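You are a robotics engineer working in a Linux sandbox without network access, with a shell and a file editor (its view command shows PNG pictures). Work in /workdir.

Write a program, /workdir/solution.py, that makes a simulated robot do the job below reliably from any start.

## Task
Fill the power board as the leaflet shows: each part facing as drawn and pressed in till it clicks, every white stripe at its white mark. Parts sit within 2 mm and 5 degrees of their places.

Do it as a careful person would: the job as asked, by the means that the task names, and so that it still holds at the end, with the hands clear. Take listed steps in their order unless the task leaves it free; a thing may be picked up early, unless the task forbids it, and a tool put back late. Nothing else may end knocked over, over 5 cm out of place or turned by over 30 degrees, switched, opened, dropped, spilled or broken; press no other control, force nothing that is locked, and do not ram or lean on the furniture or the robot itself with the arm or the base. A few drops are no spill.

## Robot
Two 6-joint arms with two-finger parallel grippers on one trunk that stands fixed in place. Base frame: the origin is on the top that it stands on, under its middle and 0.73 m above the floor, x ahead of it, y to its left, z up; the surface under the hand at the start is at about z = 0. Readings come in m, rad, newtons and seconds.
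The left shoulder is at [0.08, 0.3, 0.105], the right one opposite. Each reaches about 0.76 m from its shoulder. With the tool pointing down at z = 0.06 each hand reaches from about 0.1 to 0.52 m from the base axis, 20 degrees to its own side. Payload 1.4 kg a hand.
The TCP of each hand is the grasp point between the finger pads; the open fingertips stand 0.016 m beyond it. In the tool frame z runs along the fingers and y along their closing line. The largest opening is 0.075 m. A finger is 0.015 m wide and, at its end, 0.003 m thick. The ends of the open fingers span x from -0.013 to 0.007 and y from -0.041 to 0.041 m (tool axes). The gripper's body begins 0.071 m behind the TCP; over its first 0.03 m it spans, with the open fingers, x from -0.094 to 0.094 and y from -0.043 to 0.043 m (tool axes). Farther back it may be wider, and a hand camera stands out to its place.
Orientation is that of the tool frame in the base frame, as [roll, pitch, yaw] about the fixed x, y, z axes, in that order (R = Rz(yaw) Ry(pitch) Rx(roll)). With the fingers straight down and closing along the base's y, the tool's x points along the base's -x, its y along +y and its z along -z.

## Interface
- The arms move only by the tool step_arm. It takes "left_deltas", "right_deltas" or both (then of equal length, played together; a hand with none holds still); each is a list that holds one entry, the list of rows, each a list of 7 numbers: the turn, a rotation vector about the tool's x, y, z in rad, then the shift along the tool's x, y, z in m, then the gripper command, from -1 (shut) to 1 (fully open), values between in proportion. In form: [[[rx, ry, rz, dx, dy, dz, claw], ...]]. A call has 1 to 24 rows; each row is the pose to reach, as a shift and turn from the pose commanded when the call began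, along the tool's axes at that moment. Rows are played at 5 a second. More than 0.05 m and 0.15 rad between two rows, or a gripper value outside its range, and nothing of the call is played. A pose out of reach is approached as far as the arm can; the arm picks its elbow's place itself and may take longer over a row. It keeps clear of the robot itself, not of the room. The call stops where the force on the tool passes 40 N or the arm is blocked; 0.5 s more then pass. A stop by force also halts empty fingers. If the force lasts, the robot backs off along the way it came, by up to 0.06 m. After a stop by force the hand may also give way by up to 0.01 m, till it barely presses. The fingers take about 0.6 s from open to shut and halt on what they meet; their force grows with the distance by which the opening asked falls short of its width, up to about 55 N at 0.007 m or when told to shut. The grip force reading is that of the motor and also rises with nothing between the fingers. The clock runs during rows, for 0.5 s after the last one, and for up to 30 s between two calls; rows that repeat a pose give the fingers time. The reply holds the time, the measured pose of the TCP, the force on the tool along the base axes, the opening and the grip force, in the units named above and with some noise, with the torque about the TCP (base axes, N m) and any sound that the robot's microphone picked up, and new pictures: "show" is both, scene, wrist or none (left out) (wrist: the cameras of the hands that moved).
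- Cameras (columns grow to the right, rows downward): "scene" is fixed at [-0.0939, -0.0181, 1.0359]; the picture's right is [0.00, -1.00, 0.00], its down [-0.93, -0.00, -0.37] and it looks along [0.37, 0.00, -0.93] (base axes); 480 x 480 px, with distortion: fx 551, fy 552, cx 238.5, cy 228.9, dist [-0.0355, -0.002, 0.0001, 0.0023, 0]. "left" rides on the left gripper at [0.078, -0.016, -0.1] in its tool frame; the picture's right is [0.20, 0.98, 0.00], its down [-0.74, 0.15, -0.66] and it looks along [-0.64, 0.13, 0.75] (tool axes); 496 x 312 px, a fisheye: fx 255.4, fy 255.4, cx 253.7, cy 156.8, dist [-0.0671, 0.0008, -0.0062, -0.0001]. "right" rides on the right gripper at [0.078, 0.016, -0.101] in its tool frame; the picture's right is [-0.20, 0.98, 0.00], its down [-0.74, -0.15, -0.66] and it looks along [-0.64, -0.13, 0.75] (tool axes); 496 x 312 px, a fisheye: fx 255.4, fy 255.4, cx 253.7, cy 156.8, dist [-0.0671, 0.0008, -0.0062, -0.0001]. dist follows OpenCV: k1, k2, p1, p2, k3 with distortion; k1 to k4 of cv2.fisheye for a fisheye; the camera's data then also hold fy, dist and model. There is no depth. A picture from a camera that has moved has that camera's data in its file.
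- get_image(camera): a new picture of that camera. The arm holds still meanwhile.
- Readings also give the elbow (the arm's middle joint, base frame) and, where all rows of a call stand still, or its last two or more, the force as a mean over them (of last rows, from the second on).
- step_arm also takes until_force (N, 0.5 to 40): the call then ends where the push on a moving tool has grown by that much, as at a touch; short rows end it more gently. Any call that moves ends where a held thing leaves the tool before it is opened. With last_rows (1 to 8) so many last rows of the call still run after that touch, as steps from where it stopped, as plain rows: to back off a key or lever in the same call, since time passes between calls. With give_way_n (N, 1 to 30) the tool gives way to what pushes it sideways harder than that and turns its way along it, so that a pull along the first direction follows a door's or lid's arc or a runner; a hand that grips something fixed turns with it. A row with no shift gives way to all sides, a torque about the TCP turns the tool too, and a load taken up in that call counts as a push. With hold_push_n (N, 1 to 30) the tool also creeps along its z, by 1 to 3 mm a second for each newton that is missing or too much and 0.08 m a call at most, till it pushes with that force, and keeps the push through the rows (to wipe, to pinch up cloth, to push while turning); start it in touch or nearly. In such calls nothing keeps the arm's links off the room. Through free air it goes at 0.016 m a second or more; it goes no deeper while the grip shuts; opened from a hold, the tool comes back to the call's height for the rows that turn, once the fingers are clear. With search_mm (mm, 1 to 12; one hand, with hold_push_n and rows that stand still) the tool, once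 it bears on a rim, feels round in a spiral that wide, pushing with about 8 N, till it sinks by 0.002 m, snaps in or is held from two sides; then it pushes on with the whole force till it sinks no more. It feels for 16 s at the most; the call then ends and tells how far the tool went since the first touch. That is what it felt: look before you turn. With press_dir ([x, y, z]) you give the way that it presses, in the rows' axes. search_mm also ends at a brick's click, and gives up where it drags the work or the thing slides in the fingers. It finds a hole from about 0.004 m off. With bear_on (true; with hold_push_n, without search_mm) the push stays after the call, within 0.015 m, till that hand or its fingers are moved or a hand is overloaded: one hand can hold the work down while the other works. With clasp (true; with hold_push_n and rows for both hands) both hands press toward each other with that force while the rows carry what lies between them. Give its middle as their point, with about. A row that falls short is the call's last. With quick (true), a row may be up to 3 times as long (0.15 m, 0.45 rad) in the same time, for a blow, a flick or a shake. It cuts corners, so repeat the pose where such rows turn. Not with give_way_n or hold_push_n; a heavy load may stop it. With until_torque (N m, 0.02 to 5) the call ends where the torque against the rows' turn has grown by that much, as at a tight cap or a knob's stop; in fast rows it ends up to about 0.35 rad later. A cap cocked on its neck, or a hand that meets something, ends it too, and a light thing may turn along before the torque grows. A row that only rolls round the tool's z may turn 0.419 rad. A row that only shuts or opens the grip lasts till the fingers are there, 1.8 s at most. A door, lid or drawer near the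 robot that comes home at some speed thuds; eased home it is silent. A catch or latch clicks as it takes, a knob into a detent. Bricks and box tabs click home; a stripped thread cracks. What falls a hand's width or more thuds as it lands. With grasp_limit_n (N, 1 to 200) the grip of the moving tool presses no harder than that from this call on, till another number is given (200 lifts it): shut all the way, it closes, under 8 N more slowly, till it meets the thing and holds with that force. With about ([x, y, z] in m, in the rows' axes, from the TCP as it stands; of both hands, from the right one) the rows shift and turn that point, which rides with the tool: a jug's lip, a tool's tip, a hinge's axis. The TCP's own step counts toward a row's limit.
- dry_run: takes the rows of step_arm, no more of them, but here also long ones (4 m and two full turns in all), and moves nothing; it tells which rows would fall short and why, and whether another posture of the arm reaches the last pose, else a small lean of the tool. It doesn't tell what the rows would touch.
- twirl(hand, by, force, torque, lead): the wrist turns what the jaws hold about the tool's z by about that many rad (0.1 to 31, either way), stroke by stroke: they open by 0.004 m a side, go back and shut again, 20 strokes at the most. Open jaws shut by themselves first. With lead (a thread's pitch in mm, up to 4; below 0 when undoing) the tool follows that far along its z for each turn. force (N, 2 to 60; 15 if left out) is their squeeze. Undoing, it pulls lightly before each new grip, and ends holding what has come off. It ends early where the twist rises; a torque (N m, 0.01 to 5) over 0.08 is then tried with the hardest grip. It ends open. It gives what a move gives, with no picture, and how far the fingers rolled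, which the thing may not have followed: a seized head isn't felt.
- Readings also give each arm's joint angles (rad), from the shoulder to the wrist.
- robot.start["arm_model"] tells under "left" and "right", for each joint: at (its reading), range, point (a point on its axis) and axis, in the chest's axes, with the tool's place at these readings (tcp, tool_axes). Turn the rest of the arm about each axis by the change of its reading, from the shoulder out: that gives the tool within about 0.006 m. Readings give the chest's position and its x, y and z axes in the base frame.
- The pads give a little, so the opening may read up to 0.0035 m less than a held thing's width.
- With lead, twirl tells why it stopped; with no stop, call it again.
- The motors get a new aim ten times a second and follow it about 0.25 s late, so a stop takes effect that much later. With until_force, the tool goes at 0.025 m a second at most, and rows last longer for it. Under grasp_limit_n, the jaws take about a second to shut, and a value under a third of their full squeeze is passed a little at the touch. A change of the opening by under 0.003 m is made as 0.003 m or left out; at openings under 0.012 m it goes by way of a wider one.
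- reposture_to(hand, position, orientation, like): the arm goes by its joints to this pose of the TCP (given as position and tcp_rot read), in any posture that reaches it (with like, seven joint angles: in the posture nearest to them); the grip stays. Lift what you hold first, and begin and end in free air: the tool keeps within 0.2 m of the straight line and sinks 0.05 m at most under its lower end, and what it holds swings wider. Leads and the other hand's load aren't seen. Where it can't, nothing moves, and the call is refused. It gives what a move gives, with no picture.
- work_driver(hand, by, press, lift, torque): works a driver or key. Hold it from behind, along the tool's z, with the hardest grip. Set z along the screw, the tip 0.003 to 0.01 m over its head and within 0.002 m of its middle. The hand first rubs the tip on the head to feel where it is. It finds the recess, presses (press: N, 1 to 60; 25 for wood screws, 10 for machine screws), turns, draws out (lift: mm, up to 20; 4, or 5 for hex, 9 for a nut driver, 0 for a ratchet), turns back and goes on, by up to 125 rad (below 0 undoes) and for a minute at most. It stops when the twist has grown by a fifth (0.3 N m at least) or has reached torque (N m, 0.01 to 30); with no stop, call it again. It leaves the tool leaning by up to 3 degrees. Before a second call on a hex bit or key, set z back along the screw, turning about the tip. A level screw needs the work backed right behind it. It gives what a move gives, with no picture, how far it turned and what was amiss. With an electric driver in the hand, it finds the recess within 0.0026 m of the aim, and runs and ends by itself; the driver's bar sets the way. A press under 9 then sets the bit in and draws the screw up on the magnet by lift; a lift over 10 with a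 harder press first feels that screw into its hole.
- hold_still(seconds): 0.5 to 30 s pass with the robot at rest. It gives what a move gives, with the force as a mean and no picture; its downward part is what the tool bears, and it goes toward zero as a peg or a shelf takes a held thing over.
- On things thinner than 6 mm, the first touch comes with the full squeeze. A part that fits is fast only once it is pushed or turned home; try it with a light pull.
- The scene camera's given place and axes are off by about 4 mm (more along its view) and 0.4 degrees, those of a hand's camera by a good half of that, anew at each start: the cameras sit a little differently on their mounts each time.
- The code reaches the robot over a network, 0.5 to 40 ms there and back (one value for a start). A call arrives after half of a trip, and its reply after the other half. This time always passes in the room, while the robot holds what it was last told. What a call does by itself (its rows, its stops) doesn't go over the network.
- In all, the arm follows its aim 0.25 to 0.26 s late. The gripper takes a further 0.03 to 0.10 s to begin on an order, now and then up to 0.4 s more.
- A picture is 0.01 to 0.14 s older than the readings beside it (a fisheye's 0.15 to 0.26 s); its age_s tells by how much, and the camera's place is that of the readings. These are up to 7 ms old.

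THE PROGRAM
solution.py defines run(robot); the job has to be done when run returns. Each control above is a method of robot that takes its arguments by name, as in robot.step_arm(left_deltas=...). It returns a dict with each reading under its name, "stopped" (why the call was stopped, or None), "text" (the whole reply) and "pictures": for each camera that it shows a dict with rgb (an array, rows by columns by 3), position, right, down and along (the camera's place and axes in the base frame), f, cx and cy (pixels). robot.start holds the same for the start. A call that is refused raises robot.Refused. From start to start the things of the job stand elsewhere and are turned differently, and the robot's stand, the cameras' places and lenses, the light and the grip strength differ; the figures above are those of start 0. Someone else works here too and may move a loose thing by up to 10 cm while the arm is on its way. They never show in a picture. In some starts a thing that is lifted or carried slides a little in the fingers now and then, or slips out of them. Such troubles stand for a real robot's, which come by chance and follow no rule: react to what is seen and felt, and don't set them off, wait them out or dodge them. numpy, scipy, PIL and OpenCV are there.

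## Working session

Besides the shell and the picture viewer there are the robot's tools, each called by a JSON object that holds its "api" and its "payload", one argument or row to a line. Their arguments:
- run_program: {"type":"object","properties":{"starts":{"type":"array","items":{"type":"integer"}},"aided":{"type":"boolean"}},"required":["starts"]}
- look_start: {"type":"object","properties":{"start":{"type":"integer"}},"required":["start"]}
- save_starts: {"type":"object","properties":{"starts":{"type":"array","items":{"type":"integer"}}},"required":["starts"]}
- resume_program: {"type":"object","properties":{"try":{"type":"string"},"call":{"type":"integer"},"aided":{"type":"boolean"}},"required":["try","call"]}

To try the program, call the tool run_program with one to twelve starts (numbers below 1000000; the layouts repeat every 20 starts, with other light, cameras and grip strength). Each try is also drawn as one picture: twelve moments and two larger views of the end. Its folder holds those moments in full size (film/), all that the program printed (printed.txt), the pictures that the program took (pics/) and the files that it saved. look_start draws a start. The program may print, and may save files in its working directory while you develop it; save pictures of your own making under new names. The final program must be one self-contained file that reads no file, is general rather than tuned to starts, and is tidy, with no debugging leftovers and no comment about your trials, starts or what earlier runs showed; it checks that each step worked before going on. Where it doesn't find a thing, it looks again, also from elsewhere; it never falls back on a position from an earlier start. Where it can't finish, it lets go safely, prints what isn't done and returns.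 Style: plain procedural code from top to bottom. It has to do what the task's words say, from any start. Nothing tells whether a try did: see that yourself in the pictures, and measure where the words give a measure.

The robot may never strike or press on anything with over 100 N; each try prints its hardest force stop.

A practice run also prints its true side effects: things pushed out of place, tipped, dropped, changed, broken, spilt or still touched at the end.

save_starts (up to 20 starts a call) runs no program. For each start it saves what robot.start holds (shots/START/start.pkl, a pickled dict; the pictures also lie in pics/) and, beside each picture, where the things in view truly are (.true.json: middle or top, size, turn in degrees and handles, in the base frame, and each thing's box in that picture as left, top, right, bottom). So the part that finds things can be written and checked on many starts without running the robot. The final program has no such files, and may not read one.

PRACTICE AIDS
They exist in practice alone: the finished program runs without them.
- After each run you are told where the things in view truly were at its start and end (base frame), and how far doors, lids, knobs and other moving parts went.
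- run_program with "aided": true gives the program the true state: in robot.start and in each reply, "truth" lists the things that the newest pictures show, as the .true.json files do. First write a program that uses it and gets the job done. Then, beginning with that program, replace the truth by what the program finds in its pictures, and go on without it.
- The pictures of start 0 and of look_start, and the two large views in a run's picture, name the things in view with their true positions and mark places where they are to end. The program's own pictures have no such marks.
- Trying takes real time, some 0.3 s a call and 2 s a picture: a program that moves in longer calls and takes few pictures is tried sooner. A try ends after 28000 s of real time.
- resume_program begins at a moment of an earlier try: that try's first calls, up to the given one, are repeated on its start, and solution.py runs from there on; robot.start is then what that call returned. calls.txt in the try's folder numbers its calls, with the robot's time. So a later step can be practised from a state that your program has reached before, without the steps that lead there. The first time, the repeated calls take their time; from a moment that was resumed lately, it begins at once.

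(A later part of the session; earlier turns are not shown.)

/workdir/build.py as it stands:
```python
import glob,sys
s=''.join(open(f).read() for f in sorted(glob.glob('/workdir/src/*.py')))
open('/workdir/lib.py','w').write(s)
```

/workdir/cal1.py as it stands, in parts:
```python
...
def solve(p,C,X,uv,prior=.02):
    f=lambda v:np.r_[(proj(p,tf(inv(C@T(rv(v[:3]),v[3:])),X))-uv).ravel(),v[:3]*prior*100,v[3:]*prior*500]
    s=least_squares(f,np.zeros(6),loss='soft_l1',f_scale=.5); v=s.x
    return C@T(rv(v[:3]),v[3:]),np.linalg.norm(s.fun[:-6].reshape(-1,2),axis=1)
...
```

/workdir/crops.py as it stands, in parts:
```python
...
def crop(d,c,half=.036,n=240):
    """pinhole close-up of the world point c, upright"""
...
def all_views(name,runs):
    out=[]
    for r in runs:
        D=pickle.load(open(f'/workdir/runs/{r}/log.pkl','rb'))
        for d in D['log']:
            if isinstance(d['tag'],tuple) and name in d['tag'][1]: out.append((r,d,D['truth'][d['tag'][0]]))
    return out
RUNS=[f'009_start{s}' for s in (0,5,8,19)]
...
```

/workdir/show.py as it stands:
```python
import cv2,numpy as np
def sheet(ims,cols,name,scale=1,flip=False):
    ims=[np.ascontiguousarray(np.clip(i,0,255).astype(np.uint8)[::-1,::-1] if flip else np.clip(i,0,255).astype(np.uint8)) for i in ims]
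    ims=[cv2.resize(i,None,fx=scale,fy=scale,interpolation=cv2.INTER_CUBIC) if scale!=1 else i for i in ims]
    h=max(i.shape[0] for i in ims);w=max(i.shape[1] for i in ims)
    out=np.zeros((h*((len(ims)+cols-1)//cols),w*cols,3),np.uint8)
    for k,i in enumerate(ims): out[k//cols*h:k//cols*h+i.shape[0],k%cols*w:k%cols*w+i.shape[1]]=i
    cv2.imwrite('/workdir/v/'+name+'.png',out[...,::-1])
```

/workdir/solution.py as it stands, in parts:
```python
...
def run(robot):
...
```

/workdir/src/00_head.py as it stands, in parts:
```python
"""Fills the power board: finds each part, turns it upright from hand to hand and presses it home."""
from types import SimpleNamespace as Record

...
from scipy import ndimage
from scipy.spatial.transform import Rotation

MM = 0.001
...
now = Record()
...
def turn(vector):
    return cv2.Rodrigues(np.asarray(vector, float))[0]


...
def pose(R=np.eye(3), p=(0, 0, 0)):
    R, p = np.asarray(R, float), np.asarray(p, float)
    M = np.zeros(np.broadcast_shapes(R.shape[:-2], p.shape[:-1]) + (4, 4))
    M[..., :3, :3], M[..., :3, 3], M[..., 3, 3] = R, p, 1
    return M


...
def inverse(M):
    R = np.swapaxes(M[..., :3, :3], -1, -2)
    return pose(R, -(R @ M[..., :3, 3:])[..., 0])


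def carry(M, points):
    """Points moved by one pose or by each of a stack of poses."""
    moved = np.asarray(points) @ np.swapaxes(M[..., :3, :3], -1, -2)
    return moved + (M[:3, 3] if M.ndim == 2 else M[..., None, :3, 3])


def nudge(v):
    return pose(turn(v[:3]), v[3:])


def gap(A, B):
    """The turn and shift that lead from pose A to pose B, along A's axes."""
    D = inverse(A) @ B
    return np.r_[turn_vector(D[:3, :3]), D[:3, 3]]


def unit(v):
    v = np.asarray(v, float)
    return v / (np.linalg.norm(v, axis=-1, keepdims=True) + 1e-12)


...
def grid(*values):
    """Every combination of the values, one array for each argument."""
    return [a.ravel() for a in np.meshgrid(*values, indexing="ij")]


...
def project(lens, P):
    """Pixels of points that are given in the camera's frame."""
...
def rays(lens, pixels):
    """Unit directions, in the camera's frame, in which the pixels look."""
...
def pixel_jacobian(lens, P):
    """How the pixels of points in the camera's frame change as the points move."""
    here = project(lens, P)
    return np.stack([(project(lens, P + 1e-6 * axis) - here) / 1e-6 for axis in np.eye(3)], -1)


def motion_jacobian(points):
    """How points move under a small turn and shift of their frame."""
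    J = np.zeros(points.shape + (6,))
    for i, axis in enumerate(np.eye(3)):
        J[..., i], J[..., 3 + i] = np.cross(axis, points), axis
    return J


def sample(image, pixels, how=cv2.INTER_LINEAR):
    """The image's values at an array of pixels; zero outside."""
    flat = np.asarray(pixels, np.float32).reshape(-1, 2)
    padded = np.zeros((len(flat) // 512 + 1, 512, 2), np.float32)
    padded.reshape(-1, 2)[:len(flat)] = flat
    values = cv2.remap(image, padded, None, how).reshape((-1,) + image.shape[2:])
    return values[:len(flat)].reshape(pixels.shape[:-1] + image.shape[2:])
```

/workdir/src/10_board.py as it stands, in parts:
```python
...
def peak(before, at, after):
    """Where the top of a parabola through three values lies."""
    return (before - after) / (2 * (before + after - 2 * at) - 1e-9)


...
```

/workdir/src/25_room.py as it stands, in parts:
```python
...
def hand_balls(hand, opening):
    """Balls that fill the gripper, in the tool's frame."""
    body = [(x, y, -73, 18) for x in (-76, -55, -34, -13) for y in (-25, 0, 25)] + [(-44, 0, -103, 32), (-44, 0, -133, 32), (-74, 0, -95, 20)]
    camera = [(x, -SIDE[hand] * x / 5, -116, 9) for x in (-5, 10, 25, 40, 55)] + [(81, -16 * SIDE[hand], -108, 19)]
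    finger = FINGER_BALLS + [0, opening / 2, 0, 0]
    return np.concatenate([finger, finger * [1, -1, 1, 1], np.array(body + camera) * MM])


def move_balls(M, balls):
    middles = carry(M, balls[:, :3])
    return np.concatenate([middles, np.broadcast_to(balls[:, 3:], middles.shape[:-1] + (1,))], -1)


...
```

View /workdir/v/a.png

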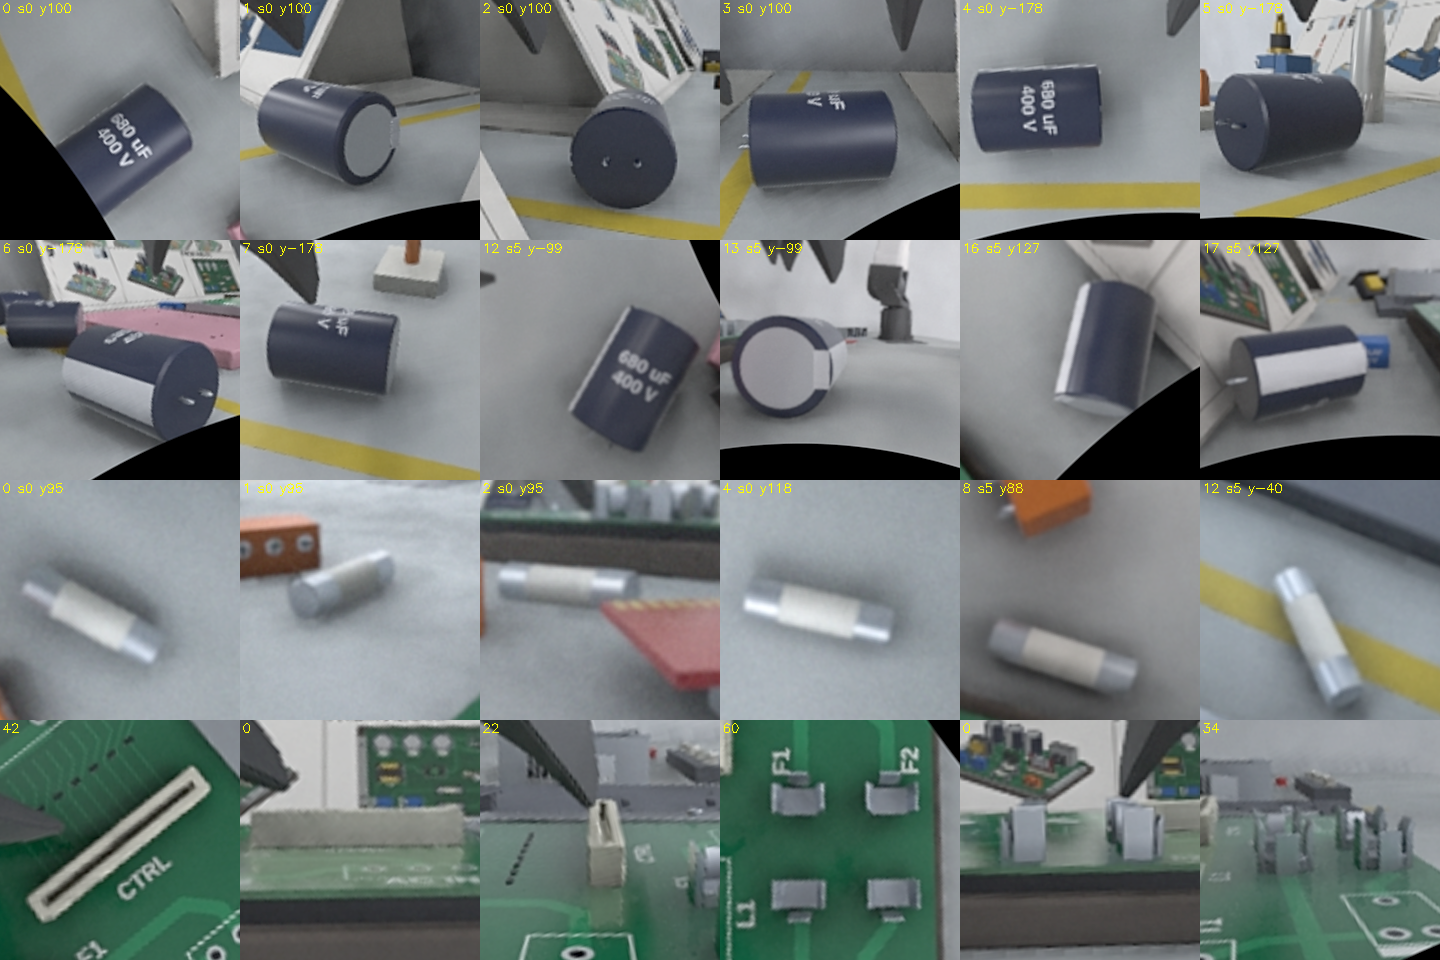

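```bash
cd /workdir
cat > src/05_shapes.py <<'E'


# ---------------------------------------------------------------- the parts (mm; they stand as on the board, front toward -x)

# Each paint's mean and spread of log(red / green), log(blue / green) and log(green / the bench's grey).
PAINTS = {"blue": (-0.65, 0.6, -0.7, 0.2, 0.15, 0.4), "navy": (0, 0.3, -1.0, 0.08, 0.12, 0.4), "orange": (0.65, -0.75, -0.5, 0.15, 0.25, 0.35),
          "red": (1.0, 0.15, -1.0, 0.25, 0.12, 0.4), "yellow": (0.12, -1.0, 0, 0.1, 0.3, 0.35), "gold": (0.4, -0.45, -0.1, 0.25, 0.25, 0.35),
          "winding": (0, -0.45, -0.6, 0.45, 0.2, 0.45), "black": (0, 0.05, -1.1, 0.06, 0.07, 0.4), "white": (0, 0, 0.15, 0.07, 0.08, 0.3),
          "cream": (0.04, -0.05, 0.25, 0.03, 0.04, 0.2), "metal": (0, 0.04, -0.1, 0.07, 0.08, 0.4)}


def box(paint, xs, ys, zs):
    return paint, np.stack(grid(xs, ys, zs), -1)


def rod(paint, axis, middle, radius, ends, sides=16, arc=(0, 360)):
    """A round bar, or a slice of one, along an axis; middle holds its other two coordinates."""
    angle, along = grid(np.radians(np.linspace(*arc, sides + 1)), ends)
    return paint, np.insert(np.stack([np.cos(angle), np.sin(angle)], -1) * radius + middle, axis, along, 1)


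def pins(*places):
    return [rod("metal", 2, place, 0.65, (-5, 0), 4) for place in places]


def rounded_box(paint, xs, ys, zs, radius):
    inner = box(paint, *[(low + radius, high - radius) for low, high in (xs, ys, zs)])[1]
    return paint, (inner[:, None] + radius * unit(np.stack(grid(*[(-1, 0, 1)] * 3), -1))).reshape(-1, 3)


SHAPES = {
    "fuse": [rod("cream", 1, (0, 5), 4.8, (-9.5, 9.5)), rod("metal", 1, (0, 5), 5.15, (-19, -9.5)), rod("metal", 1, (0, 5), 5.15, (9.5, 19))],
    "relay": [box("blue", (-8, 8), (-14.5, 14.5), (0, 22)), box("white", (-7, 7), (9.5, 13.3), (21, 22.2)), *pins((4, 10), (-4, 10), (0, -10))],
    "terminal block": [box("orange", (-8, 8), (-16, 16), (0, 20)), *pins((3, -10.16), (3, 0), (3, 10.16)),
                       *[rod("metal", 2, (2, y), 2.8, (19, 20.3), 8) for y in (-10.16, 0, 10.16)],
                       *[box("black", (-8.2, -7), (y - 3, y + 3), (4, 11)) for y in (-10.16, 0, 10.16)]],
    "choke": [box("black", (-9, 9), (-16, 16), (0, 3)), rod("winding", 0, (0, 18), 15, (-6, 6), 20), *pins((0, 9), (0, -9))],
    "transformer": [box("black", (-16, 16), (-21, 21), (0, 5)), box("black", (-8, 8), (-21, 21), (5, 38)),
                    rounded_box("yellow", (-15, 15), (-14, 14), (9, 32), 4), *pins((11, 7), (11, -7), (-11, 14), (-11, -14))],
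    "control card": [box("red", (-0.8, 0.8), (-27, 27), (0, 40)), box("gold", (-1, 1), (-26, 26), (0.2, 7)),
                     box("metal", (-10, -0.8), (-17, 17), (13, 35))],
    "rectifier": [box("metal", (-8, -4), (-25, 25), (0, 40)), box("black", (-13, -8), (-15, 15), (1, 25)), *pins((6, 18), (6, -18), (-9, 0)),
                  *[box("metal", (-4, 13), (y - 0.8, y + 0.8), (0, 40)) for y in np.linspace(-24.2, 24.2, 9)]],
    "capacitor": [rod("navy", 2, (0, 0), 17.5, (0, 50), 24), rod("white", 2, (0, 0), 17.7, (1, 49.5), 4, (156, 204)),
                  rod("metal", 2, (0, 0), 13.5, (49, 50.2), 20), box("white", (-17.3, -11), (-6, 6), (49, 50.4)), *pins((5, 0), (-5, 0))],
    "pink pad": [box("metal", (-105, 105), (-60, 60), (0, 12))],
}


def solid(points):
    """The planes of a convex solid, its faces as triangles with their normals, and its edges with the normals beside them."""
    hull = ConvexHull(points)
    normals, edges = hull.equations[:, :3], []
    for face, (corners, neighbours) in enumerate(zip(hull.simplices, hull.neighbors)):
        edges += [[*points[np.delete(corners, k)], normals[face], normals[beside]] for k, beside in enumerate(neighbours)
                  if beside > face and normals[face] @ normals[beside] < 0.9999]
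    return np.unique(hull.equations.round(7), axis=0), points[hull.simplices], normals, np.array(edges)


def hidden(model, points, eye):
    """Which points the part itself hides from the eye."""
    inside, pace = model.planes[:, :3] @ points.T + model.planes[:, 3:] + 0.00006, model.planes[:, :3] @ (eye - points).T + 1e-12
    enter = np.maximum.reduceat(np.where(pace < 0, -inside / pace, 0), model.starts)
    leave = np.minimum.reduceat(np.where(pace > 0, -inside / pace, 1), model.starts)
    return (enter < leave).any(0)


def showing_edges(model, eye):
    """Which edge points show from the eye: those of the outline and of sharp bends."""
    facing = np.einsum("nkd,nd->nk", model.beside, unit(eye - model.edge)) > 0
    return ((facing[:, 0] != facing[:, 1]) | (facing.all(1) & model.sharp)) & ~hidden(model, model.edge, eye)


def sphere_points(count):
    k = np.arange(count) + 0.5
    z, angle = 1 - 2 * k / count, k * 2.39996
    return np.stack([np.sqrt(1 - z * z) * np.cos(angle), np.sqrt(1 - z * z) * np.sin(angle), z], -1)


SIGHT_LINES = sphere_points(150)


@cache
def model_of(kind):
    """Points on the part's skin and edges, and how much of each shows from every side."""
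    chance, planes, skin, edge = np.random.default_rng(0), [], [], []
    corners = np.concatenate([points for _, points in SHAPES[kind]]) * MM
    low, high = corners.min(0), corners.max(0)
    size = np.linalg.norm(high - low)
    for paint, points in SHAPES[kind]:
        faces, triangles, normals, edges = solid(points * MM)
        planes.append(faces)
        areas = np.linalg.norm(np.cross(triangles[:, 1] - triangles[:, 0], triangles[:, 2] - triangles[:, 0]), axis=1) / 2
        count = int(np.clip(220 * areas.sum() / size ** 2, 12, 1500 / len(SHAPES[kind])))
        k = np.searchsorted(np.cumsum(areas), (np.arange(count) + 0.5) / count * areas.sum())
        spots = np.einsum("nk,nkd->nd", chance.dirichlet([1.5] * 3, count), triangles[k])
        skin += [[*spot, *normal, areas.sum() / count, list(PAINTS).index(paint)] for spot, normal in zip(spots, normals[k])]
        for a, b, one, other in edges:
            length = np.linalg.norm(b - a)
            count = int(length / size * 22 + 0.7)
            edge += [[*a + (b - a) * (i + 0.5) / count, *unit(b - a), *one, *other, length / count] for i in range(count)]
    skin, edge = np.array(skin), np.array(edge)
    model = Record(kind=kind, corners=corners, low=low, high=high, middle=(low + high) / 2, size=size, planes=np.concatenate(planes),
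                   starts=np.cumsum([0] + [len(p) for p in planes[:-1]]), skin=skin[:, :3], paint=skin[:, 7].astype(int), edge=edge[:, :3],
                   along=edge[:, 3:6], beside=edge[:, 6:12].reshape(-1, 2, 3), sharp=(edge[:, 6:9] * edge[:, 9:12]).sum(1) < 0.5)
    eyes = model.middle + 0.2 * SIGHT_LINES
    model.skin_shown = np.array([skin[:, 6] * (skin[:, 3:6] @ line).clip(0) * ~hidden(model, model.skin, eye) for line, eye in zip(SIGHT_LINES, eyes)])
    model.edge_shown = np.array([edge[:, 12] * np.linalg.norm(np.cross(model.along, line), axis=1) * showing_edges(model, eye)
                                 for line, eye in zip(SIGHT_LINES, eyes)])
    return model
E
sed -i 's/^from types import/from functools import cache\nfrom types import/; s/^from scipy.spatial.transform/from scipy.spatial import ConvexHull\nfrom scipy.spatial.transform/' src/00_head.py
cat > src/15_sight.py <<'E'


# ---------------------------------------------------------------- finding a part's pose in a picture

def prepare(view):
    """Adds to a view how well each pixel fits each paint, and the way its edges run."""
    view.log = np.log(cv2.GaussianBlur(view.rgb, (0, 0), 0.5) + 8)
    tone = np.stack([view.log[..., 0] - view.log[..., 1], view.log[..., 2] - view.log[..., 1], view.log[..., 1]], -1)
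    few = tone[::3, ::3].reshape(-1, 3)
    grey = few[(abs(few[:, :2]).max(1) < 0.22) & (few[:, 2] >= np.percentile(few[:, 2], 55))]
    view.tone = tone - np.float32(np.median(grey, 0) if len(grey) > 50 else [0, 0, 4.9])
    width, counts = np.float32([0.04, 0.04, 0.12]), (80, 80, 40)
    cells = np.ravel_multi_index(tuple(np.moveaxis((view.tone / width + (40, 40, 28)).astype(int), -1, 0)), counts, mode="clip")
    usual = ndimage.gaussian_filter(np.bincount(cells.ravel(), minlength=np.prod(counts)).reshape(counts) / cells.size / width.prod(), 0.8)
    view.usual, view.fits = np.log(usual + 0.03).astype(np.float32).ravel()[cells], {}
    smooth = cv2.GaussianBlur(view.log, (0, 0), 0.6)
    gx, gy = cv2.Sobel(smooth, cv2.CV_32F, 1, 0) / 8, cv2.Sobel(smooth, cv2.CV_32F, 0, 1) / 8
    xx, yy, xy = (gx * gx).sum(-1), (gy * gy).sum(-1), (gx * gy).sum(-1)
    view.grain = cv2.GaussianBlur(np.stack([yy - xx, -2 * xy], -1) / (xx + yy + 0.005)[..., None], (0, 0), 0.7)


def paint_fit(view, paint):
    """The log odds, for each pixel, that it shows this paint."""
    if paint not in view.fits:
        mean, spread = np.float32(PAINTS[paint]).reshape(2, 3)
        odds = -0.5 * (((view.tone - mean) / spread) ** 2).sum(-1) - np.log(15.75 * spread.prod()) - view.usual
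        view.fits[paint] = np.clip(odds, -2, 3)
    return view.fits[paint]


def in_sight(view, points):
    """The pixels of points in the camera's frame, and whether nothing known stands before them."""
    pixels = project(view.lens, points)
    return pixels, sample(view.depth, pixels, cv2.INTER_NEAREST) > np.sqrt((points * points).sum(-1)) - 0.002


def likeness(view, model, poses, stride=1):
    """How well the picture shows the part at each of the poses, by colours and by edges, and how much of it is in sight."""
    M = (inverse(view.camera) @ poses).astype(np.float32)
    side = ((inverse(M)[:, :3, 3] - model.middle) @ SIGHT_LINES.T).argmax(1)
    used = np.flatnonzero(model.skin_shown[np.unique(side)].any(0))[::stride]
    pixels, seen = in_sight(view, carry(M, model.skin[used].astype(np.float32)))
    area, colours = model.skin_shown[:, used][side], 0
    for paint in np.unique(model.paint[used]):
        own = model.paint[used] == paint
        colours += (sample(paint_fit(view, list(PAINTS)[paint]), pixels[:, own]) * area[:, own] * seen[:, own]).sum(1)
    colours, share = colours / area.sum(1).mean(), (area * seen).sum(1) / area.sum(1)
    used = np.flatnonzero(model.edge_shown[np.unique(side)].any(0))[::stride]
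    pixels, seen = in_sight(view, carry(M, model.edge[used].astype(np.float32)))
    way = unit(project(view.lens, carry(M, (model.edge + model.along * MM)[used].astype(np.float32))) - pixels)
    grain, length = sample(view.grain, pixels), model.edge_shown[:, used][side]
    edges = grain[..., 0] * (way[..., 0] ** 2 - way[..., 1] ** 2) + grain[..., 1] * 2 * way[..., 0] * way[..., 1]
    return colours / 3 + (edges * length * seen).sum(1) / length.sum(1), share


def nudges(v):
    return pose(Rotation.from_rotvec(v[:, :3]).as_matrix(), v[:, 3:])


def best_near(views, model, start, spread, rounds=5, count=120):
    """The pose round the start (covariance along the part's axes) that the pictures show best, by drawing and narrowing."""
    trust, mean, scatter = np.linalg.inv(spread), np.zeros(6), spread
    for _ in range(rounds):
        v = mean + now.chance.normal(size=(count, 6)) @ np.linalg.cholesky(scatter).T
        v[0] = mean
        scores = sum(likeness(view, model, start @ nudges(v), 2)[0] for view in views) / len(views) - 0.004 * ((v @ trust) * v).sum(1)
        best = v[np.argsort(-scores)[:count // 10]]
        mean, scatter = best.mean(0), 0.8 * np.cov(best.T) + 0.12 * scatter
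    return start @ nudge(mean)


def edge_misses(view, model, M, reach):
    """For the part's edges: how far (pixels) the picture's edges lie from them, how that depends on the pose, and how clear they are."""
    shown = showing_edges(model, inverse(M)[:3, 3])
    points, along = model.edge[shown], model.along[shown]
    pixels, seen = in_sight(view, carry(M, points))
    by_point = pixel_jacobian(view.lens, carry(M, points)) @ M[:3, :3]
    across = unit((by_point @ along[..., None])[..., 0])[:, ::-1] * [1, -1]
    steps = np.arange(-reach - 1, reach + 1.1, 0.5)
    spots = pixels[:, None, None] + steps[:, None, None] * across[:, None, None] + np.array([-1, 0, 1])[:, None] * (across[:, ::-1] * [1, -1])[:, None, None]
    strip = sample(view.rgb, spots, cv2.INTER_CUBIC).mean(2)
    slope = np.linalg.norm(strip[:, 2:] - strip[:, :-2], axis=-1) / (strip.mean((1, 2))[:, None] + 30)
    tops = (slope[:, 1:-1] >= slope[:, 2:]) & (slope[:, 1:-1] > slope[:, :-2])
    k, n = (tops * np.sqrt(slope[:, 1:-1]) * np.exp(-(steps[2:-2] / reach) ** 2)).argmax(1) + 1, np.arange(len(points))
    miss = steps[k + 1] + 0.5 * np.clip(peak(slope[n, k - 1], slope[n, k], slope[n, k + 1]), -1, 1)
    clear = tops[n, k - 1] * np.clip(slope[n, k] / 0.15 - 0.2, 0, 1) * seen * sample(view.depth > 0 and 1, pixels) if False else tops[n, k - 1] * np.clip(slope[n, k] / 0.15 - 0.2, 0, 1) * seen
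    return miss, np.einsum("na,nai->ni", across, by_point @ motion_jacobian(points)), clear


def fit_edges(view, model, start, spread, first=None):
    """The part's pose from its edges and from an expected pose; also what the picture alone tells, as information."""
    trust, fitted = np.linalg.inv(spread), start if first is None else first
    for reach in (3, 3, 2, 2, 1.5):
        miss, J, clear = edge_misses(view, model, inverse(view.camera) @ fitted, reach)
        step = np.zeros(6)
        for _ in range(3):
            weight = clear / (1 + ((miss - J @ step) / (0.45 * reach)) ** 2) ** 2 / 0.8 ** 2
            told = J.T * weight @ J
            step = np.linalg.solve(told + trust, J.T * weight @ miss + trust @ gap(fitted, start))
        fitted = fitted @ nudge(step)
    return fitted, told
E
sed -i 's/    clear = tops.*/    clear = tops[n, k - 1] * np.clip(slope[n, k] \/ 0.15 - 0.2, 0, 1) * seen/' src/15_sight.py
python - <<'E'
s=open('src/25_room.py').read()
s+='''

def depth_image(view, balls, blocks):
    """For each pixel, how far away the nearest of the balls and blocks is; zero outside the lens's circle."""
    height, width = view.rgb.shape[:2]
    lines = rays(view.lens, np.stack(np.meshgrid(np.arange(0.5, width, 2), np.arange(0.5, height, 2)), -1)).reshape(-1, 3)
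    depth = np.where(lines[:, 2] > 0.5, 9, 0).astype(np.float32)
    for into, half in blocks:
        M = into @ view.camera
        pace = np.float32(M[:3, :3] @ lines.T + 1e-9)
        a, b = np.float32(-half - M[:3, 3])[:, None] / pace, np.float32(half - M[:3, 3])[:, None] / pace
        enter, leave = np.minimum(a, b).max(0), np.maximum(a, b).min(0)
        depth = np.where((enter < leave) & (enter > 0), np.minimum(depth, enter), depth)
    depth = cv2.resize(depth.reshape(height // 2, width // 2), (width, height), interpolation=cv2.INTER_NEAREST)
    nearest, middles = np.full_like(depth, 9), carry(inverse(view.camera), balls[:, :3])
    ranges = np.linalg.norm(middles, axis=1)
    for k in np.argsort(-ranges):
        if ranges[k] > 2 * balls[k, 3] + 0.02 and middles[k, 2] > 0.35 * ranges[k]:
            radius = view.lens["f"] * np.arcsin(balls[k, 3] / ranges[k]) * (1.1 + 0.15 * (1 - middles[k, 2] / ranges[k])) + 2.5
            cv2.circle(nearest, np.round(project(view.lens, middles[k])).astype(int), int(radius), float(ranges[k]), -1)
    return np.minimum(depth, nearest)
'''
open('src/25_room.py','w').write(s)
E
python build.py
cat > fitdev.py <<'E'
from crops import *
now.chance=np.random.default_rng(0)
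KIND={'striped capacitor':'capacitor','board relay':'relay','ring choke':'choke','finned rectifier':'rectifier','board transformer':'transformer','terminal block':'terminal block','cartridge fuse':'fuse','control card':'control card'}
def true_pose(t):
    k=KIND[t['name']]; m=model_of(k)
    R=turn(np.radians(t['yaw'])*Z)@turn(np.radians(t['tilt'])*X)@turn((0 if k=='capacitor' else np.pi/2)*Z)
    return pose(R,np.array(t['centre'])-R@m.middle)
def mkview(d):
    v=Record(**d); v.rgb=d['rgb'].astype(np.float32); prepare(v)
    v.depth=depth_image(v,move_balls(v.tool,hand_balls(v.hand,v.width)),[]); return v
def spread_about(model,P,rot,pos):
    """covariance given along world axes about the middle"""
    A=np.zeros((6,6)); A[:3,:3]=A[3:,3:]=P[:3,:3].T; A[3:,:3]=np.cross(model.middle,np.eye(3)).T@P[:3,:3].T
    return A@np.diag(np.r_[rot,pos])**2@A.T
def overlay(d,kind,P,n=240,cam=None,half=None):
    m=model_of(kind); d=dict(d)
    im,lens,C=crop(d,carry(P,m.middle),half or m.size*.6,n); im=(255*(im/255.)**.75).astype(np.uint8)
    sh=showing_edges(m,carry(inverse(P),C[:3,3]))
    for p,a in zip(m.edge[sh],m.along[sh]):
        q=(project(lens,carry(inverse(C)@P,np.array([p-a*.0004,p+a*.0004])))*16).astype(int); cv2.line(im,tuple(q[0]),tuple(q[1]),(0,255,0) if kind!='choke' else (255,0,255),1,cv2.LINE_AA,4)
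    return im
if __name__=='__main__':
    out=[]
    for name,kind in KIND.items():
        t0=time.time(); m=model_of(kind); print(kind,len(m.skin),len(m.edge),len(m.planes),round(time.time()-t0,1))
        for r,d,t in all_views(name,RUNS):
            v=mkview(d); P0=true_pose(t)
            S=spread_about(m,P0,[.03,.03,.05],[.008,.008,.003])
            P=best_near([v],m,P0,S,6); P,H=fit_edges(v,m,P0,S*4,P)
            s,sh=likeness(v,m,P[None])
            out.append(dict(r=r,d=d,t=t,kind=kind,P=P,P0=P0,s=s[0],share=sh[0]))
        print('  ',np.round([o['s'] for o in out if o['kind']==kind],2),round(time.time()-t0,1))
    pickle.dump(out,open('fits.pkl','wb'))
E
python fitdev.py
```

```text
capacitor 391 651 73 0.4
   [ 0.26 -0.17 -0.22  0.08  0.17  0.23  0.07  0.03 -0.54 -0.25 -0.54 -0.3   0.07 -0.23 -0.05  0.01  0.65  0.21  0.38  0.28  0.12  0.32 -0.23  0.2   0.41  0.03 -0.11  0.28  0.23 -0.33  0.1   0.09  0.07
  0.29  0.41  0.27  0.11  0.11 -0.31  0.13 -0.19 -0.29 -0.04  0.43  0.09  0.24 -0.59] 5.5
relay 353 236 30 0.1
   [0.7  0.83 0.66 0.43 0.86 0.6  0.89 0.29 0.74 0.8  0.89 0.44 0.79 0.48 0.44 0.44 0.97 0.35 0.8  0.96 0.8  0.66 0.95 0.35 0.81 0.57 1.01 0.76 0.89 0.21 0.98 0.88] 3.3
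choke 336 304 40 0.1
   [0.81 0.73 0.8  1.05 1.04 0.44 0.38 0.72 0.77 0.82 0.69 0.84 1.02 0.81 0.84 0.74] 1.8
rectifier 811 860 84 0.6
   [ 0.32  0.16 -0.06  0.02  0.4   0.18  0.2   0.17  0.23  0.02  0.36  0.1  -0.53  0.02  0.22] 2.9
transformer 600 584 114 0.3
   [1.06 0.87 0.78 0.8  0.81 0.29 0.94 0.92 1.09 0.64 1.12 0.81 0.85 0.18 0.6  0.95] 1.7
terminal block 261 364 72 0.1
   [0.83 0.62 0.32 0.95 0.68 0.39 0.8  0.07 0.81 1.14 0.79 1.   0.97 0.32 0.99 1.  ] 1.4
fuse 218 416 54 0.1
   [ 0.48  0.12  0.15 -0.08  0.62  0.14  0.42  0.2   0.46 -0.16  0.01  0.39  0.79 -0.04  0.05 -0.27  0.79  0.35 -0.33 -0.17  0.57  0.01  0.52  0.66  0.8   0.07 -0.03  0.47  0.85  0.53 -0.36  0.04] 2.8
control card 382 292 18 0.1
   [ 0.83  0.49  0.54  0.46  0.76 -0.01  0.73 -0.19  0.8   0.59  0.98 -0.17  0.65  0.32] 1.3
```

```bash
cd /workdir; cat > ortho.py <<'E'
from fitdev import *
def faces(kind,F,step=.2,half=32,best=3):
    """orthographic pictures of the six faces, taken from the best views"""
    m=model_of(kind); ims=[]; u=np.arange(-half,half,step)*MM
    for n,up in ((-X,Z),(X,Z),(Y,Z),(Z,X),(-Z,X)):
        right=np.cross(-n,up)
        O=m.middle+u[None,:,None]*right-u[:,None,None]*up+n*.06; O=O.reshape(-1,3)
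        ins=m.planes[:,:3]@O.T+m.planes[:,3:]; pace=(m.planes[:,:3]@-n)[:,None]+1e-12
        en=np.maximum.reduceat(np.where(pace<0,-ins/pace,0),m.starts); lv=np.minimum.reduceat(np.where(pace>0,-ins/pace,1),m.starts)
        dep=np.where(en<lv,en,9).min(0); hit=dep<9
        sil=hit.reshape(len(u),-1); idx=ndimage.distance_transform_edt(~sil,return_indices=True)[1]
        dep=dep.reshape(sil.shape)[idx[0],idx[1]].ravel()
        Pts=O-n*dep[:,None]
        sc=[(unit(carry(inverse(f['P']),f['d']['camera'][:3,3])-m.middle)@n)+.3*f['s'] for f in F]
        acc=0
        ks=[k for k in np.argsort(sc)[::-1][:best] if sc[k]>max(sc)-.15]
        for k in ks:
            f=F[k]; acc=acc+sample(f['d']['rgb'].astype(np.float32),project(f['d']['lens'],carry(inverse(f['d']['camera'])@f['P'],Pts)),cv2.INTER_CUBIC)/len(ks)
        im=(255*(np.clip(acc,0,255).reshape(len(u),-1,3)/255)**.75).astype(np.uint8)
        D=np.where(sil,dep.reshape(sil.shape),1); e=(abs(np.diff(D,axis=0,append=1))>.0008)|(abs(np.diff(D,axis=1,append=1))>.0008)
        e[-1]=e[:,-1]=False; im[e&((np.indices(e.shape).sum(0)//2)%2==0)]=(0,255,0)
        for v in range(-40,60,5):
            r=int((half-(v-m.middle@up/MM))/step); c=int((half+(v-m.middle@right/MM))/step)
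            cv2.line(im,(0,r),(5,r),(255,255,0)); cv2.line(im,(c,0),(c,5),(255,255,0))
            if v%10==0: cv2.putText(im,str(v),(6,r+3),0,.3,(255,255,0)); cv2.putText(im,str(v),(c-6,14),0,.3,(255,255,0))
        ims.append(im)
    return ims
if __name__=='__main__':
    A=pickle.load(open('fits.pkl','rb')); ims=[]
    for kind in sys.argv[1:]:
        F=[f for f in A if f['kind']==kind and f['share']>.9]; m=model_of(kind); half=(m.high-m.low).max()/MM/2+4
        ims+=[i[:300,:300] for i in faces(kind,F,half/150,half)]
    sheet(ims,5,'a')
E
python ortho.py relay "terminal block" choke transformer
```

```text
(no output)
```

View /workdir/v/a.png

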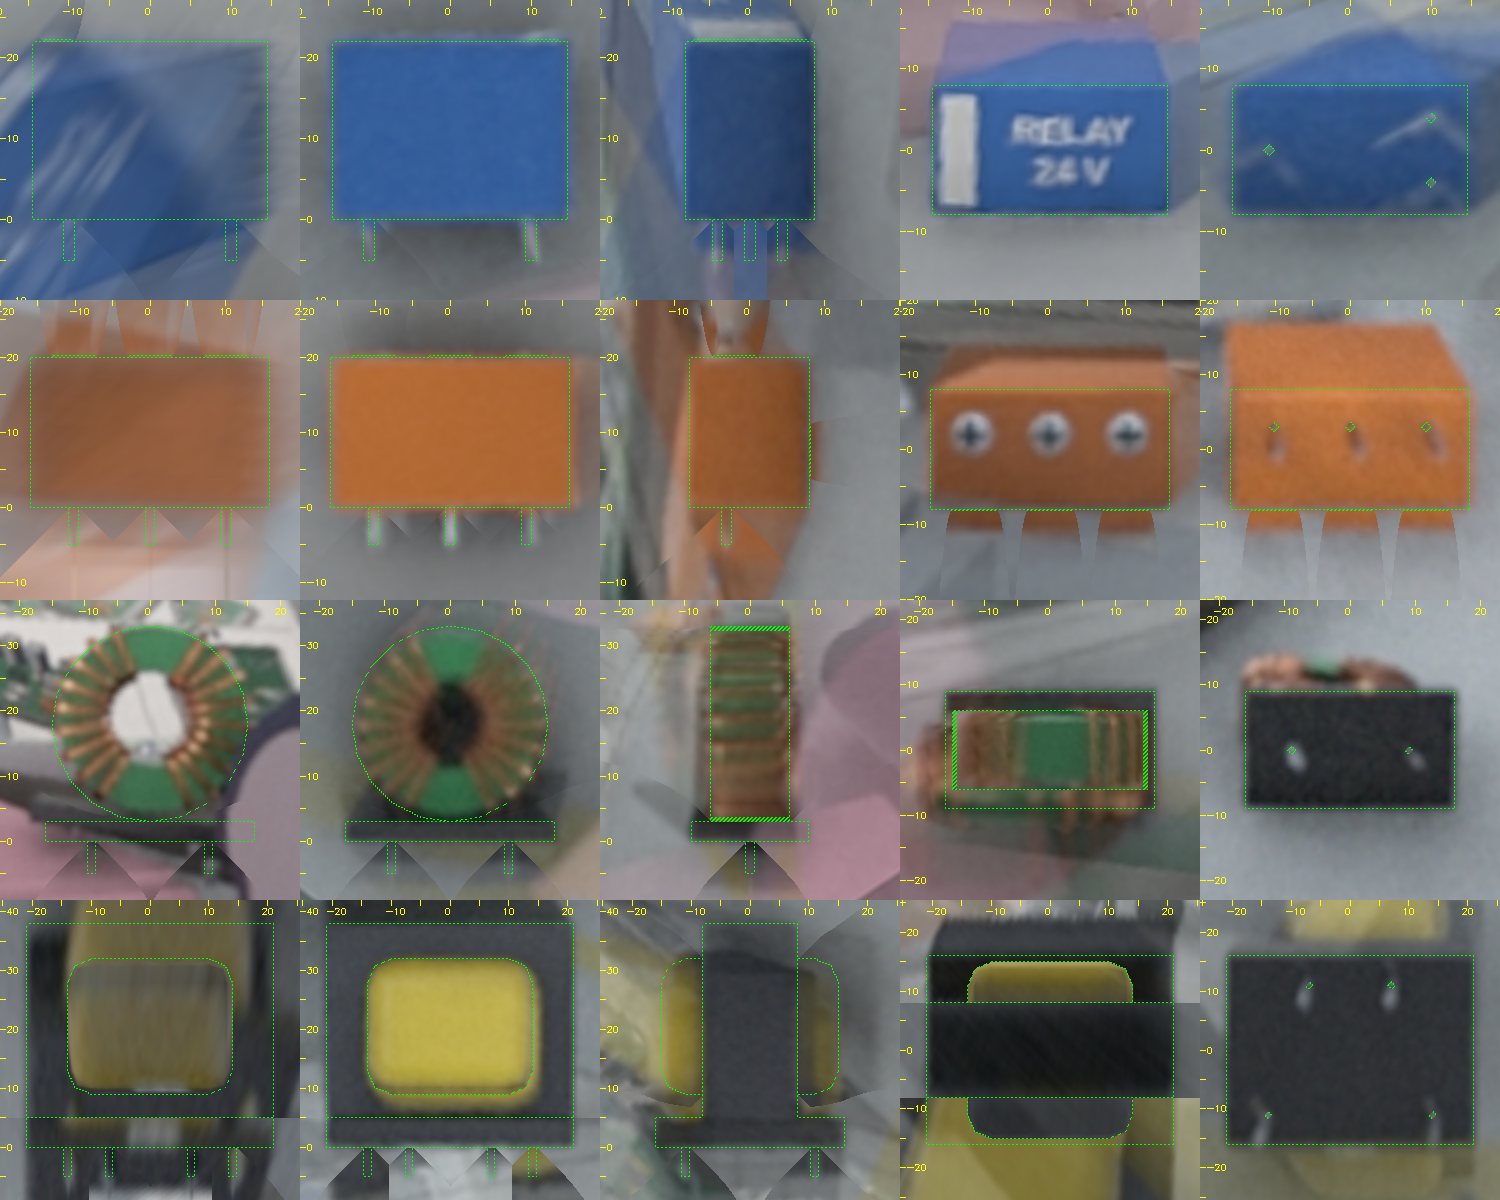

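```bash
cd /workdir; python ortho.py "control card" rectifier capacitor fuse; python - <<'E'
from fitdev import *
A=pickle.load(open('fits.pkl','rb'))
import collections
S=collections.defaultdict(list)
for f in A:
    best=np.median([g['s'] for g in A if g['kind']==f['kind']])
    if f['s']<best: continue
    v=mkview(f['d']); m=model_of(f['kind']); M=inverse(v.camera)@f['P']; eye=inverse(M)[:3,3]
    side=((eye-m.middle)@SIGHT_LINES.T).argmax(); w=m.skin_shown[side]
    px,seen=in_sight(v,carry(M,m.skin)); ok=seen&(w>.4*np.median(w[w>0]))
    T=sample(v.tone,px)
    for p in np.unique(m.paint): S[(list(PAINTS)[p],f['kind'])]+=list(T[ok&(m.paint==p)])
for k in sorted(S):
    T=np.array(S[k])
    if len(T): print(k,len(T),np.median(T,0).round(2),((np.percentile(T,90,0)-np.percentile(T,10,0))/2.56).round(2))
E
```

```text
('black', 'choke') 224 [ 0.02 -0.06 -1.48] [0.15 0.12 0.51]
('black', 'rectifier') 25 [-0.02  0.04 -1.5 ] [0.02 0.02 0.49]
('black', 'transformer') 606 [ 0.01  0.03 -1.24] [0.03 0.07 0.35]
('blue', 'relay') 2284 [-0.42  0.5  -0.67] [0.16 0.11 0.24]
('cream', 'fuse') 516 [ 0.03 -0.04  0.05] [0.01 0.01 0.2 ]
('gold', 'control card') 113 [ 0.34 -0.43 -0.33] [0.07 0.15 0.17]
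('metal', 'capacitor') 68 [-0.    0.02 -0.97] [0.02 0.03 0.43]
('metal', 'control card') 30 [ 0.02  0.03 -0.76] [0.23 0.04 0.51]
('metal', 'fuse') 670 [-0.02  0.03 -0.28] [0.02 0.04 0.26]
('metal', 'rectifier') 1727 [-0.01  0.03 -0.41] [0.01 0.02 0.43]
('metal', 'relay') 62 [-0.03  0.07 -0.43] [0.06 0.09 0.16]
('metal', 'terminal block') 65 [ 0.04  0.   -0.53] [0.09 0.06 0.43]
('navy', 'capacitor') 2069 [-0.03  0.14 -1.05] [0.04 0.1  0.52]
('orange', 'terminal block') 500 [ 0.64 -0.64 -0.57] [0.09 0.22 0.19]
('red', 'control card') 635 [ 0.98  0.06 -1.12] [0.29 0.05 0.28]
('white', 'capacitor') 140 [-0.02  0.04 -0.83] [0.04 0.17 0.38]
('white', 'relay') 54 [-0.04  0.05 -0.19] [0.04 0.08 0.21]
('winding', 'choke') 700 [ 0.18 -0.35 -0.92] [0.28 0.14 0.37]
('yellow', 'transformer') 218 [ 0.17 -0.94 -0.21] [0.02 0.23 0.25]
```

View /workdir/v/a.png

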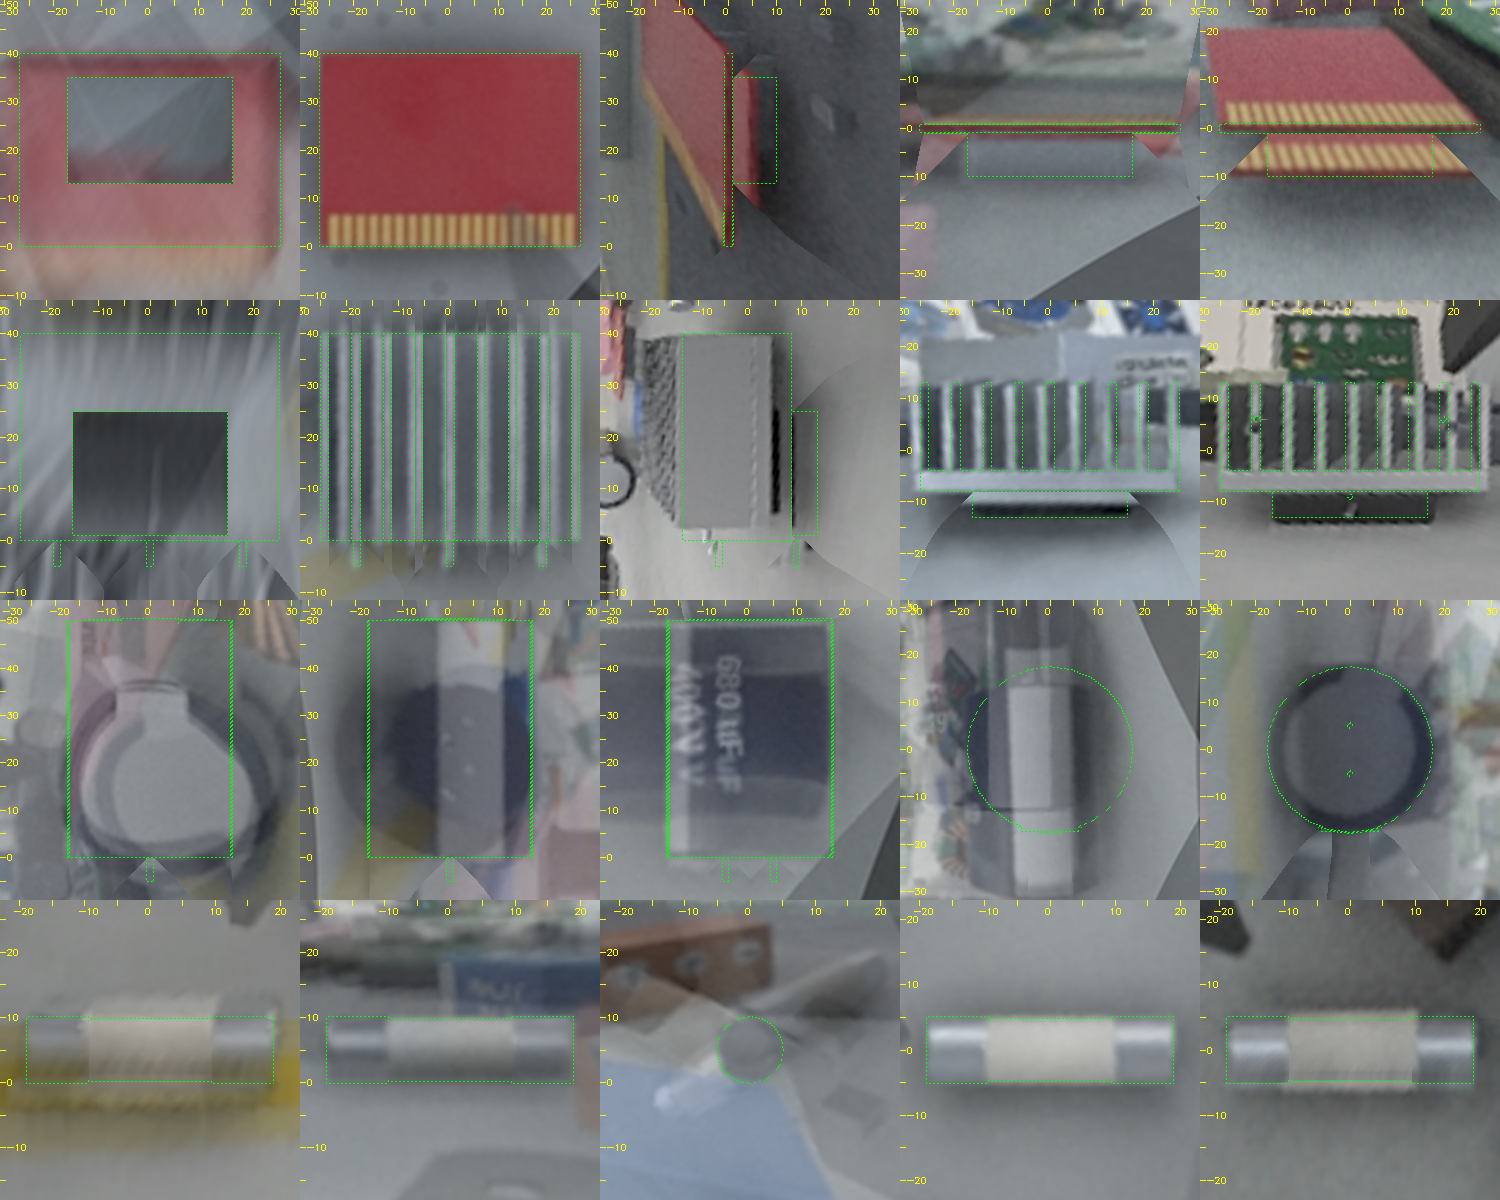

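```bash
cd /workdir; python - <<'E'
from fitdev import *
A=pickle.load(open('fits.pkl','rb'))
for r in RUNS:
    G={}
    for f in A:
        if f['r']==r and f['s']>.6 and f['kind'] not in('capacitor',):
            m=model_of(f['kind']); G.setdefault((f['d']['hand'][0],f['kind'][:5],tuple(f['t']['centre'][:2])),[]).append(((carry(f['P'],m.middle)-carry(f['P0'],m.middle))*1000).round(1))
    print(r)
    for k,v in G.items(): print('  ',k,np.median(v,0),np.std(v,0).round(1),len(v))
E
```

```text
009_start0
   ('l', 'relay', (0.465, 0.085)) [-8.2  3.5 -3.2] [3.7 1.9 0.5] 3
   ('l', 'relay', (0.235, 0.142)) [-9.3  1.1  3.1] [0.7 0.5 1.9] 3
   ('r', 'choke', (0.47, -0.06)) [-4.5   7.05 -1.15] [2.6 2.8 1.3] 4
   ('r', 'trans', (0.496, -0.326)) [-2.6   8.65 -0.5 ] [0.8 1.4 1.1] 4
   ('r', 'termi', (0.163, -0.032)) [-6.2  2.3  3.9] [0.6 1.2 1.2] 3
   ('r', 'fuse', (0.135, -0.192)) [-6.1  1.4  4.2] [0. 0. 0.] 1
   ('r', 'contr', (0.166, -0.116)) [-5.4  2.2  4.2] [0. 0. 0.] 1
009_start5
   ('l', 'relay', (0.509, 0.267)) [18.  -2.7 -6.3] [3.  3.3 1.7] 3
   ('l', 'relay', (0.471, 0.019)) [16.  -5.7 -3.6] [0. 0. 0.] 1
   ('l', 'choke', (0.258, 0.147)) [ 1.65  4.1  -7.4 ] [3.2 3.1 2.2] 2
   ('r', 'trans', (0.462, -0.305)) [  6.7 -12.2  -2.5] [1.6 1.9 1.3] 3
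   ('r', 'termi', (0.209, 0.0)) [14.1   2.05  1.95] [2.4 1.3 0.8] 2
   ('r', 'fuse', (0.382, -0.302)) [ 3.6 -9.1 -1.2] [0. 0. 0.] 1
   ('r', 'contr', (0.183, -0.091)) [9.9 5.3 2.1] [0. 0. 0.] 1
009_start8
   ('l', 'relay', (0.5, 0.195)) [-1.6  3.1 -6.4] [2.  2.7 1.2] 3
   ('r', 'relay', (0.194, -0.021)) [-5.   7.1  4.1] [2.2 1.5 1.8] 3
   ('l', 'choke', (0.478, 0.259)) [-4.75  5.25 -7.15] [2.9 4.2 1.9] 4
   ('l', 'trans', (0.465, 0.018)) [-3.4   1.65 -3.3 ] [0.5 1.3 1.8] 4
   ('r', 'termi', (0.134, -0.23)) [-1.95  0.9   1.3 ] [1.8 1.1 1.1] 4
   ('r', 'fuse', (0.246, -0.053)) [-4.6  2.1  0.9] [0. 0. 0.] 1
   ('r', 'fuse', (0.506, -0.301)) [-3.3 -1.9 -1.6] [0. 0. 0.] 1
   ('l', 'contr', (0.237, 0.1)) [-4.75  1.8  -0.95] [1.  0.5 0. ] 2
009_start19
   ('l', 'relay', (0.199, 0.156)) [ 6.7  1.6 -3.6] [2.  1.8 2.1] 3
   ('l', 'relay', (0.476, 0.198)) [ 7.3  5.4 -1.6] [1.7 1.5 1.2] 3
   ('l', 'choke', (0.411, 0.383)) [ 3.35  7.35 -1.6 ] [1.2 3.1 2.3] 4
   ('r', 'trans', (0.171, -0.012)) [10.   5.9  4.8] [1.8 2.7 1.5] 3
   ('r', 'termi', (0.501, -0.069)) [16.5  1.8 -0.4] [4.9 2.4 2.4] 3
   ('l', 'fuse', (0.151, 0.165)) [ 7.  -0.6  3.2] [0. 0. 0.] 1
   ('r', 'fuse', (0.254, -0.021)) [9.1 3.2 1.9] [0. 0. 0.] 1
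   ('r', 'contr', (0.313, -0.128)) [12.2   4.65  5.6 ] [1.3 2.8 0.1] 2
```

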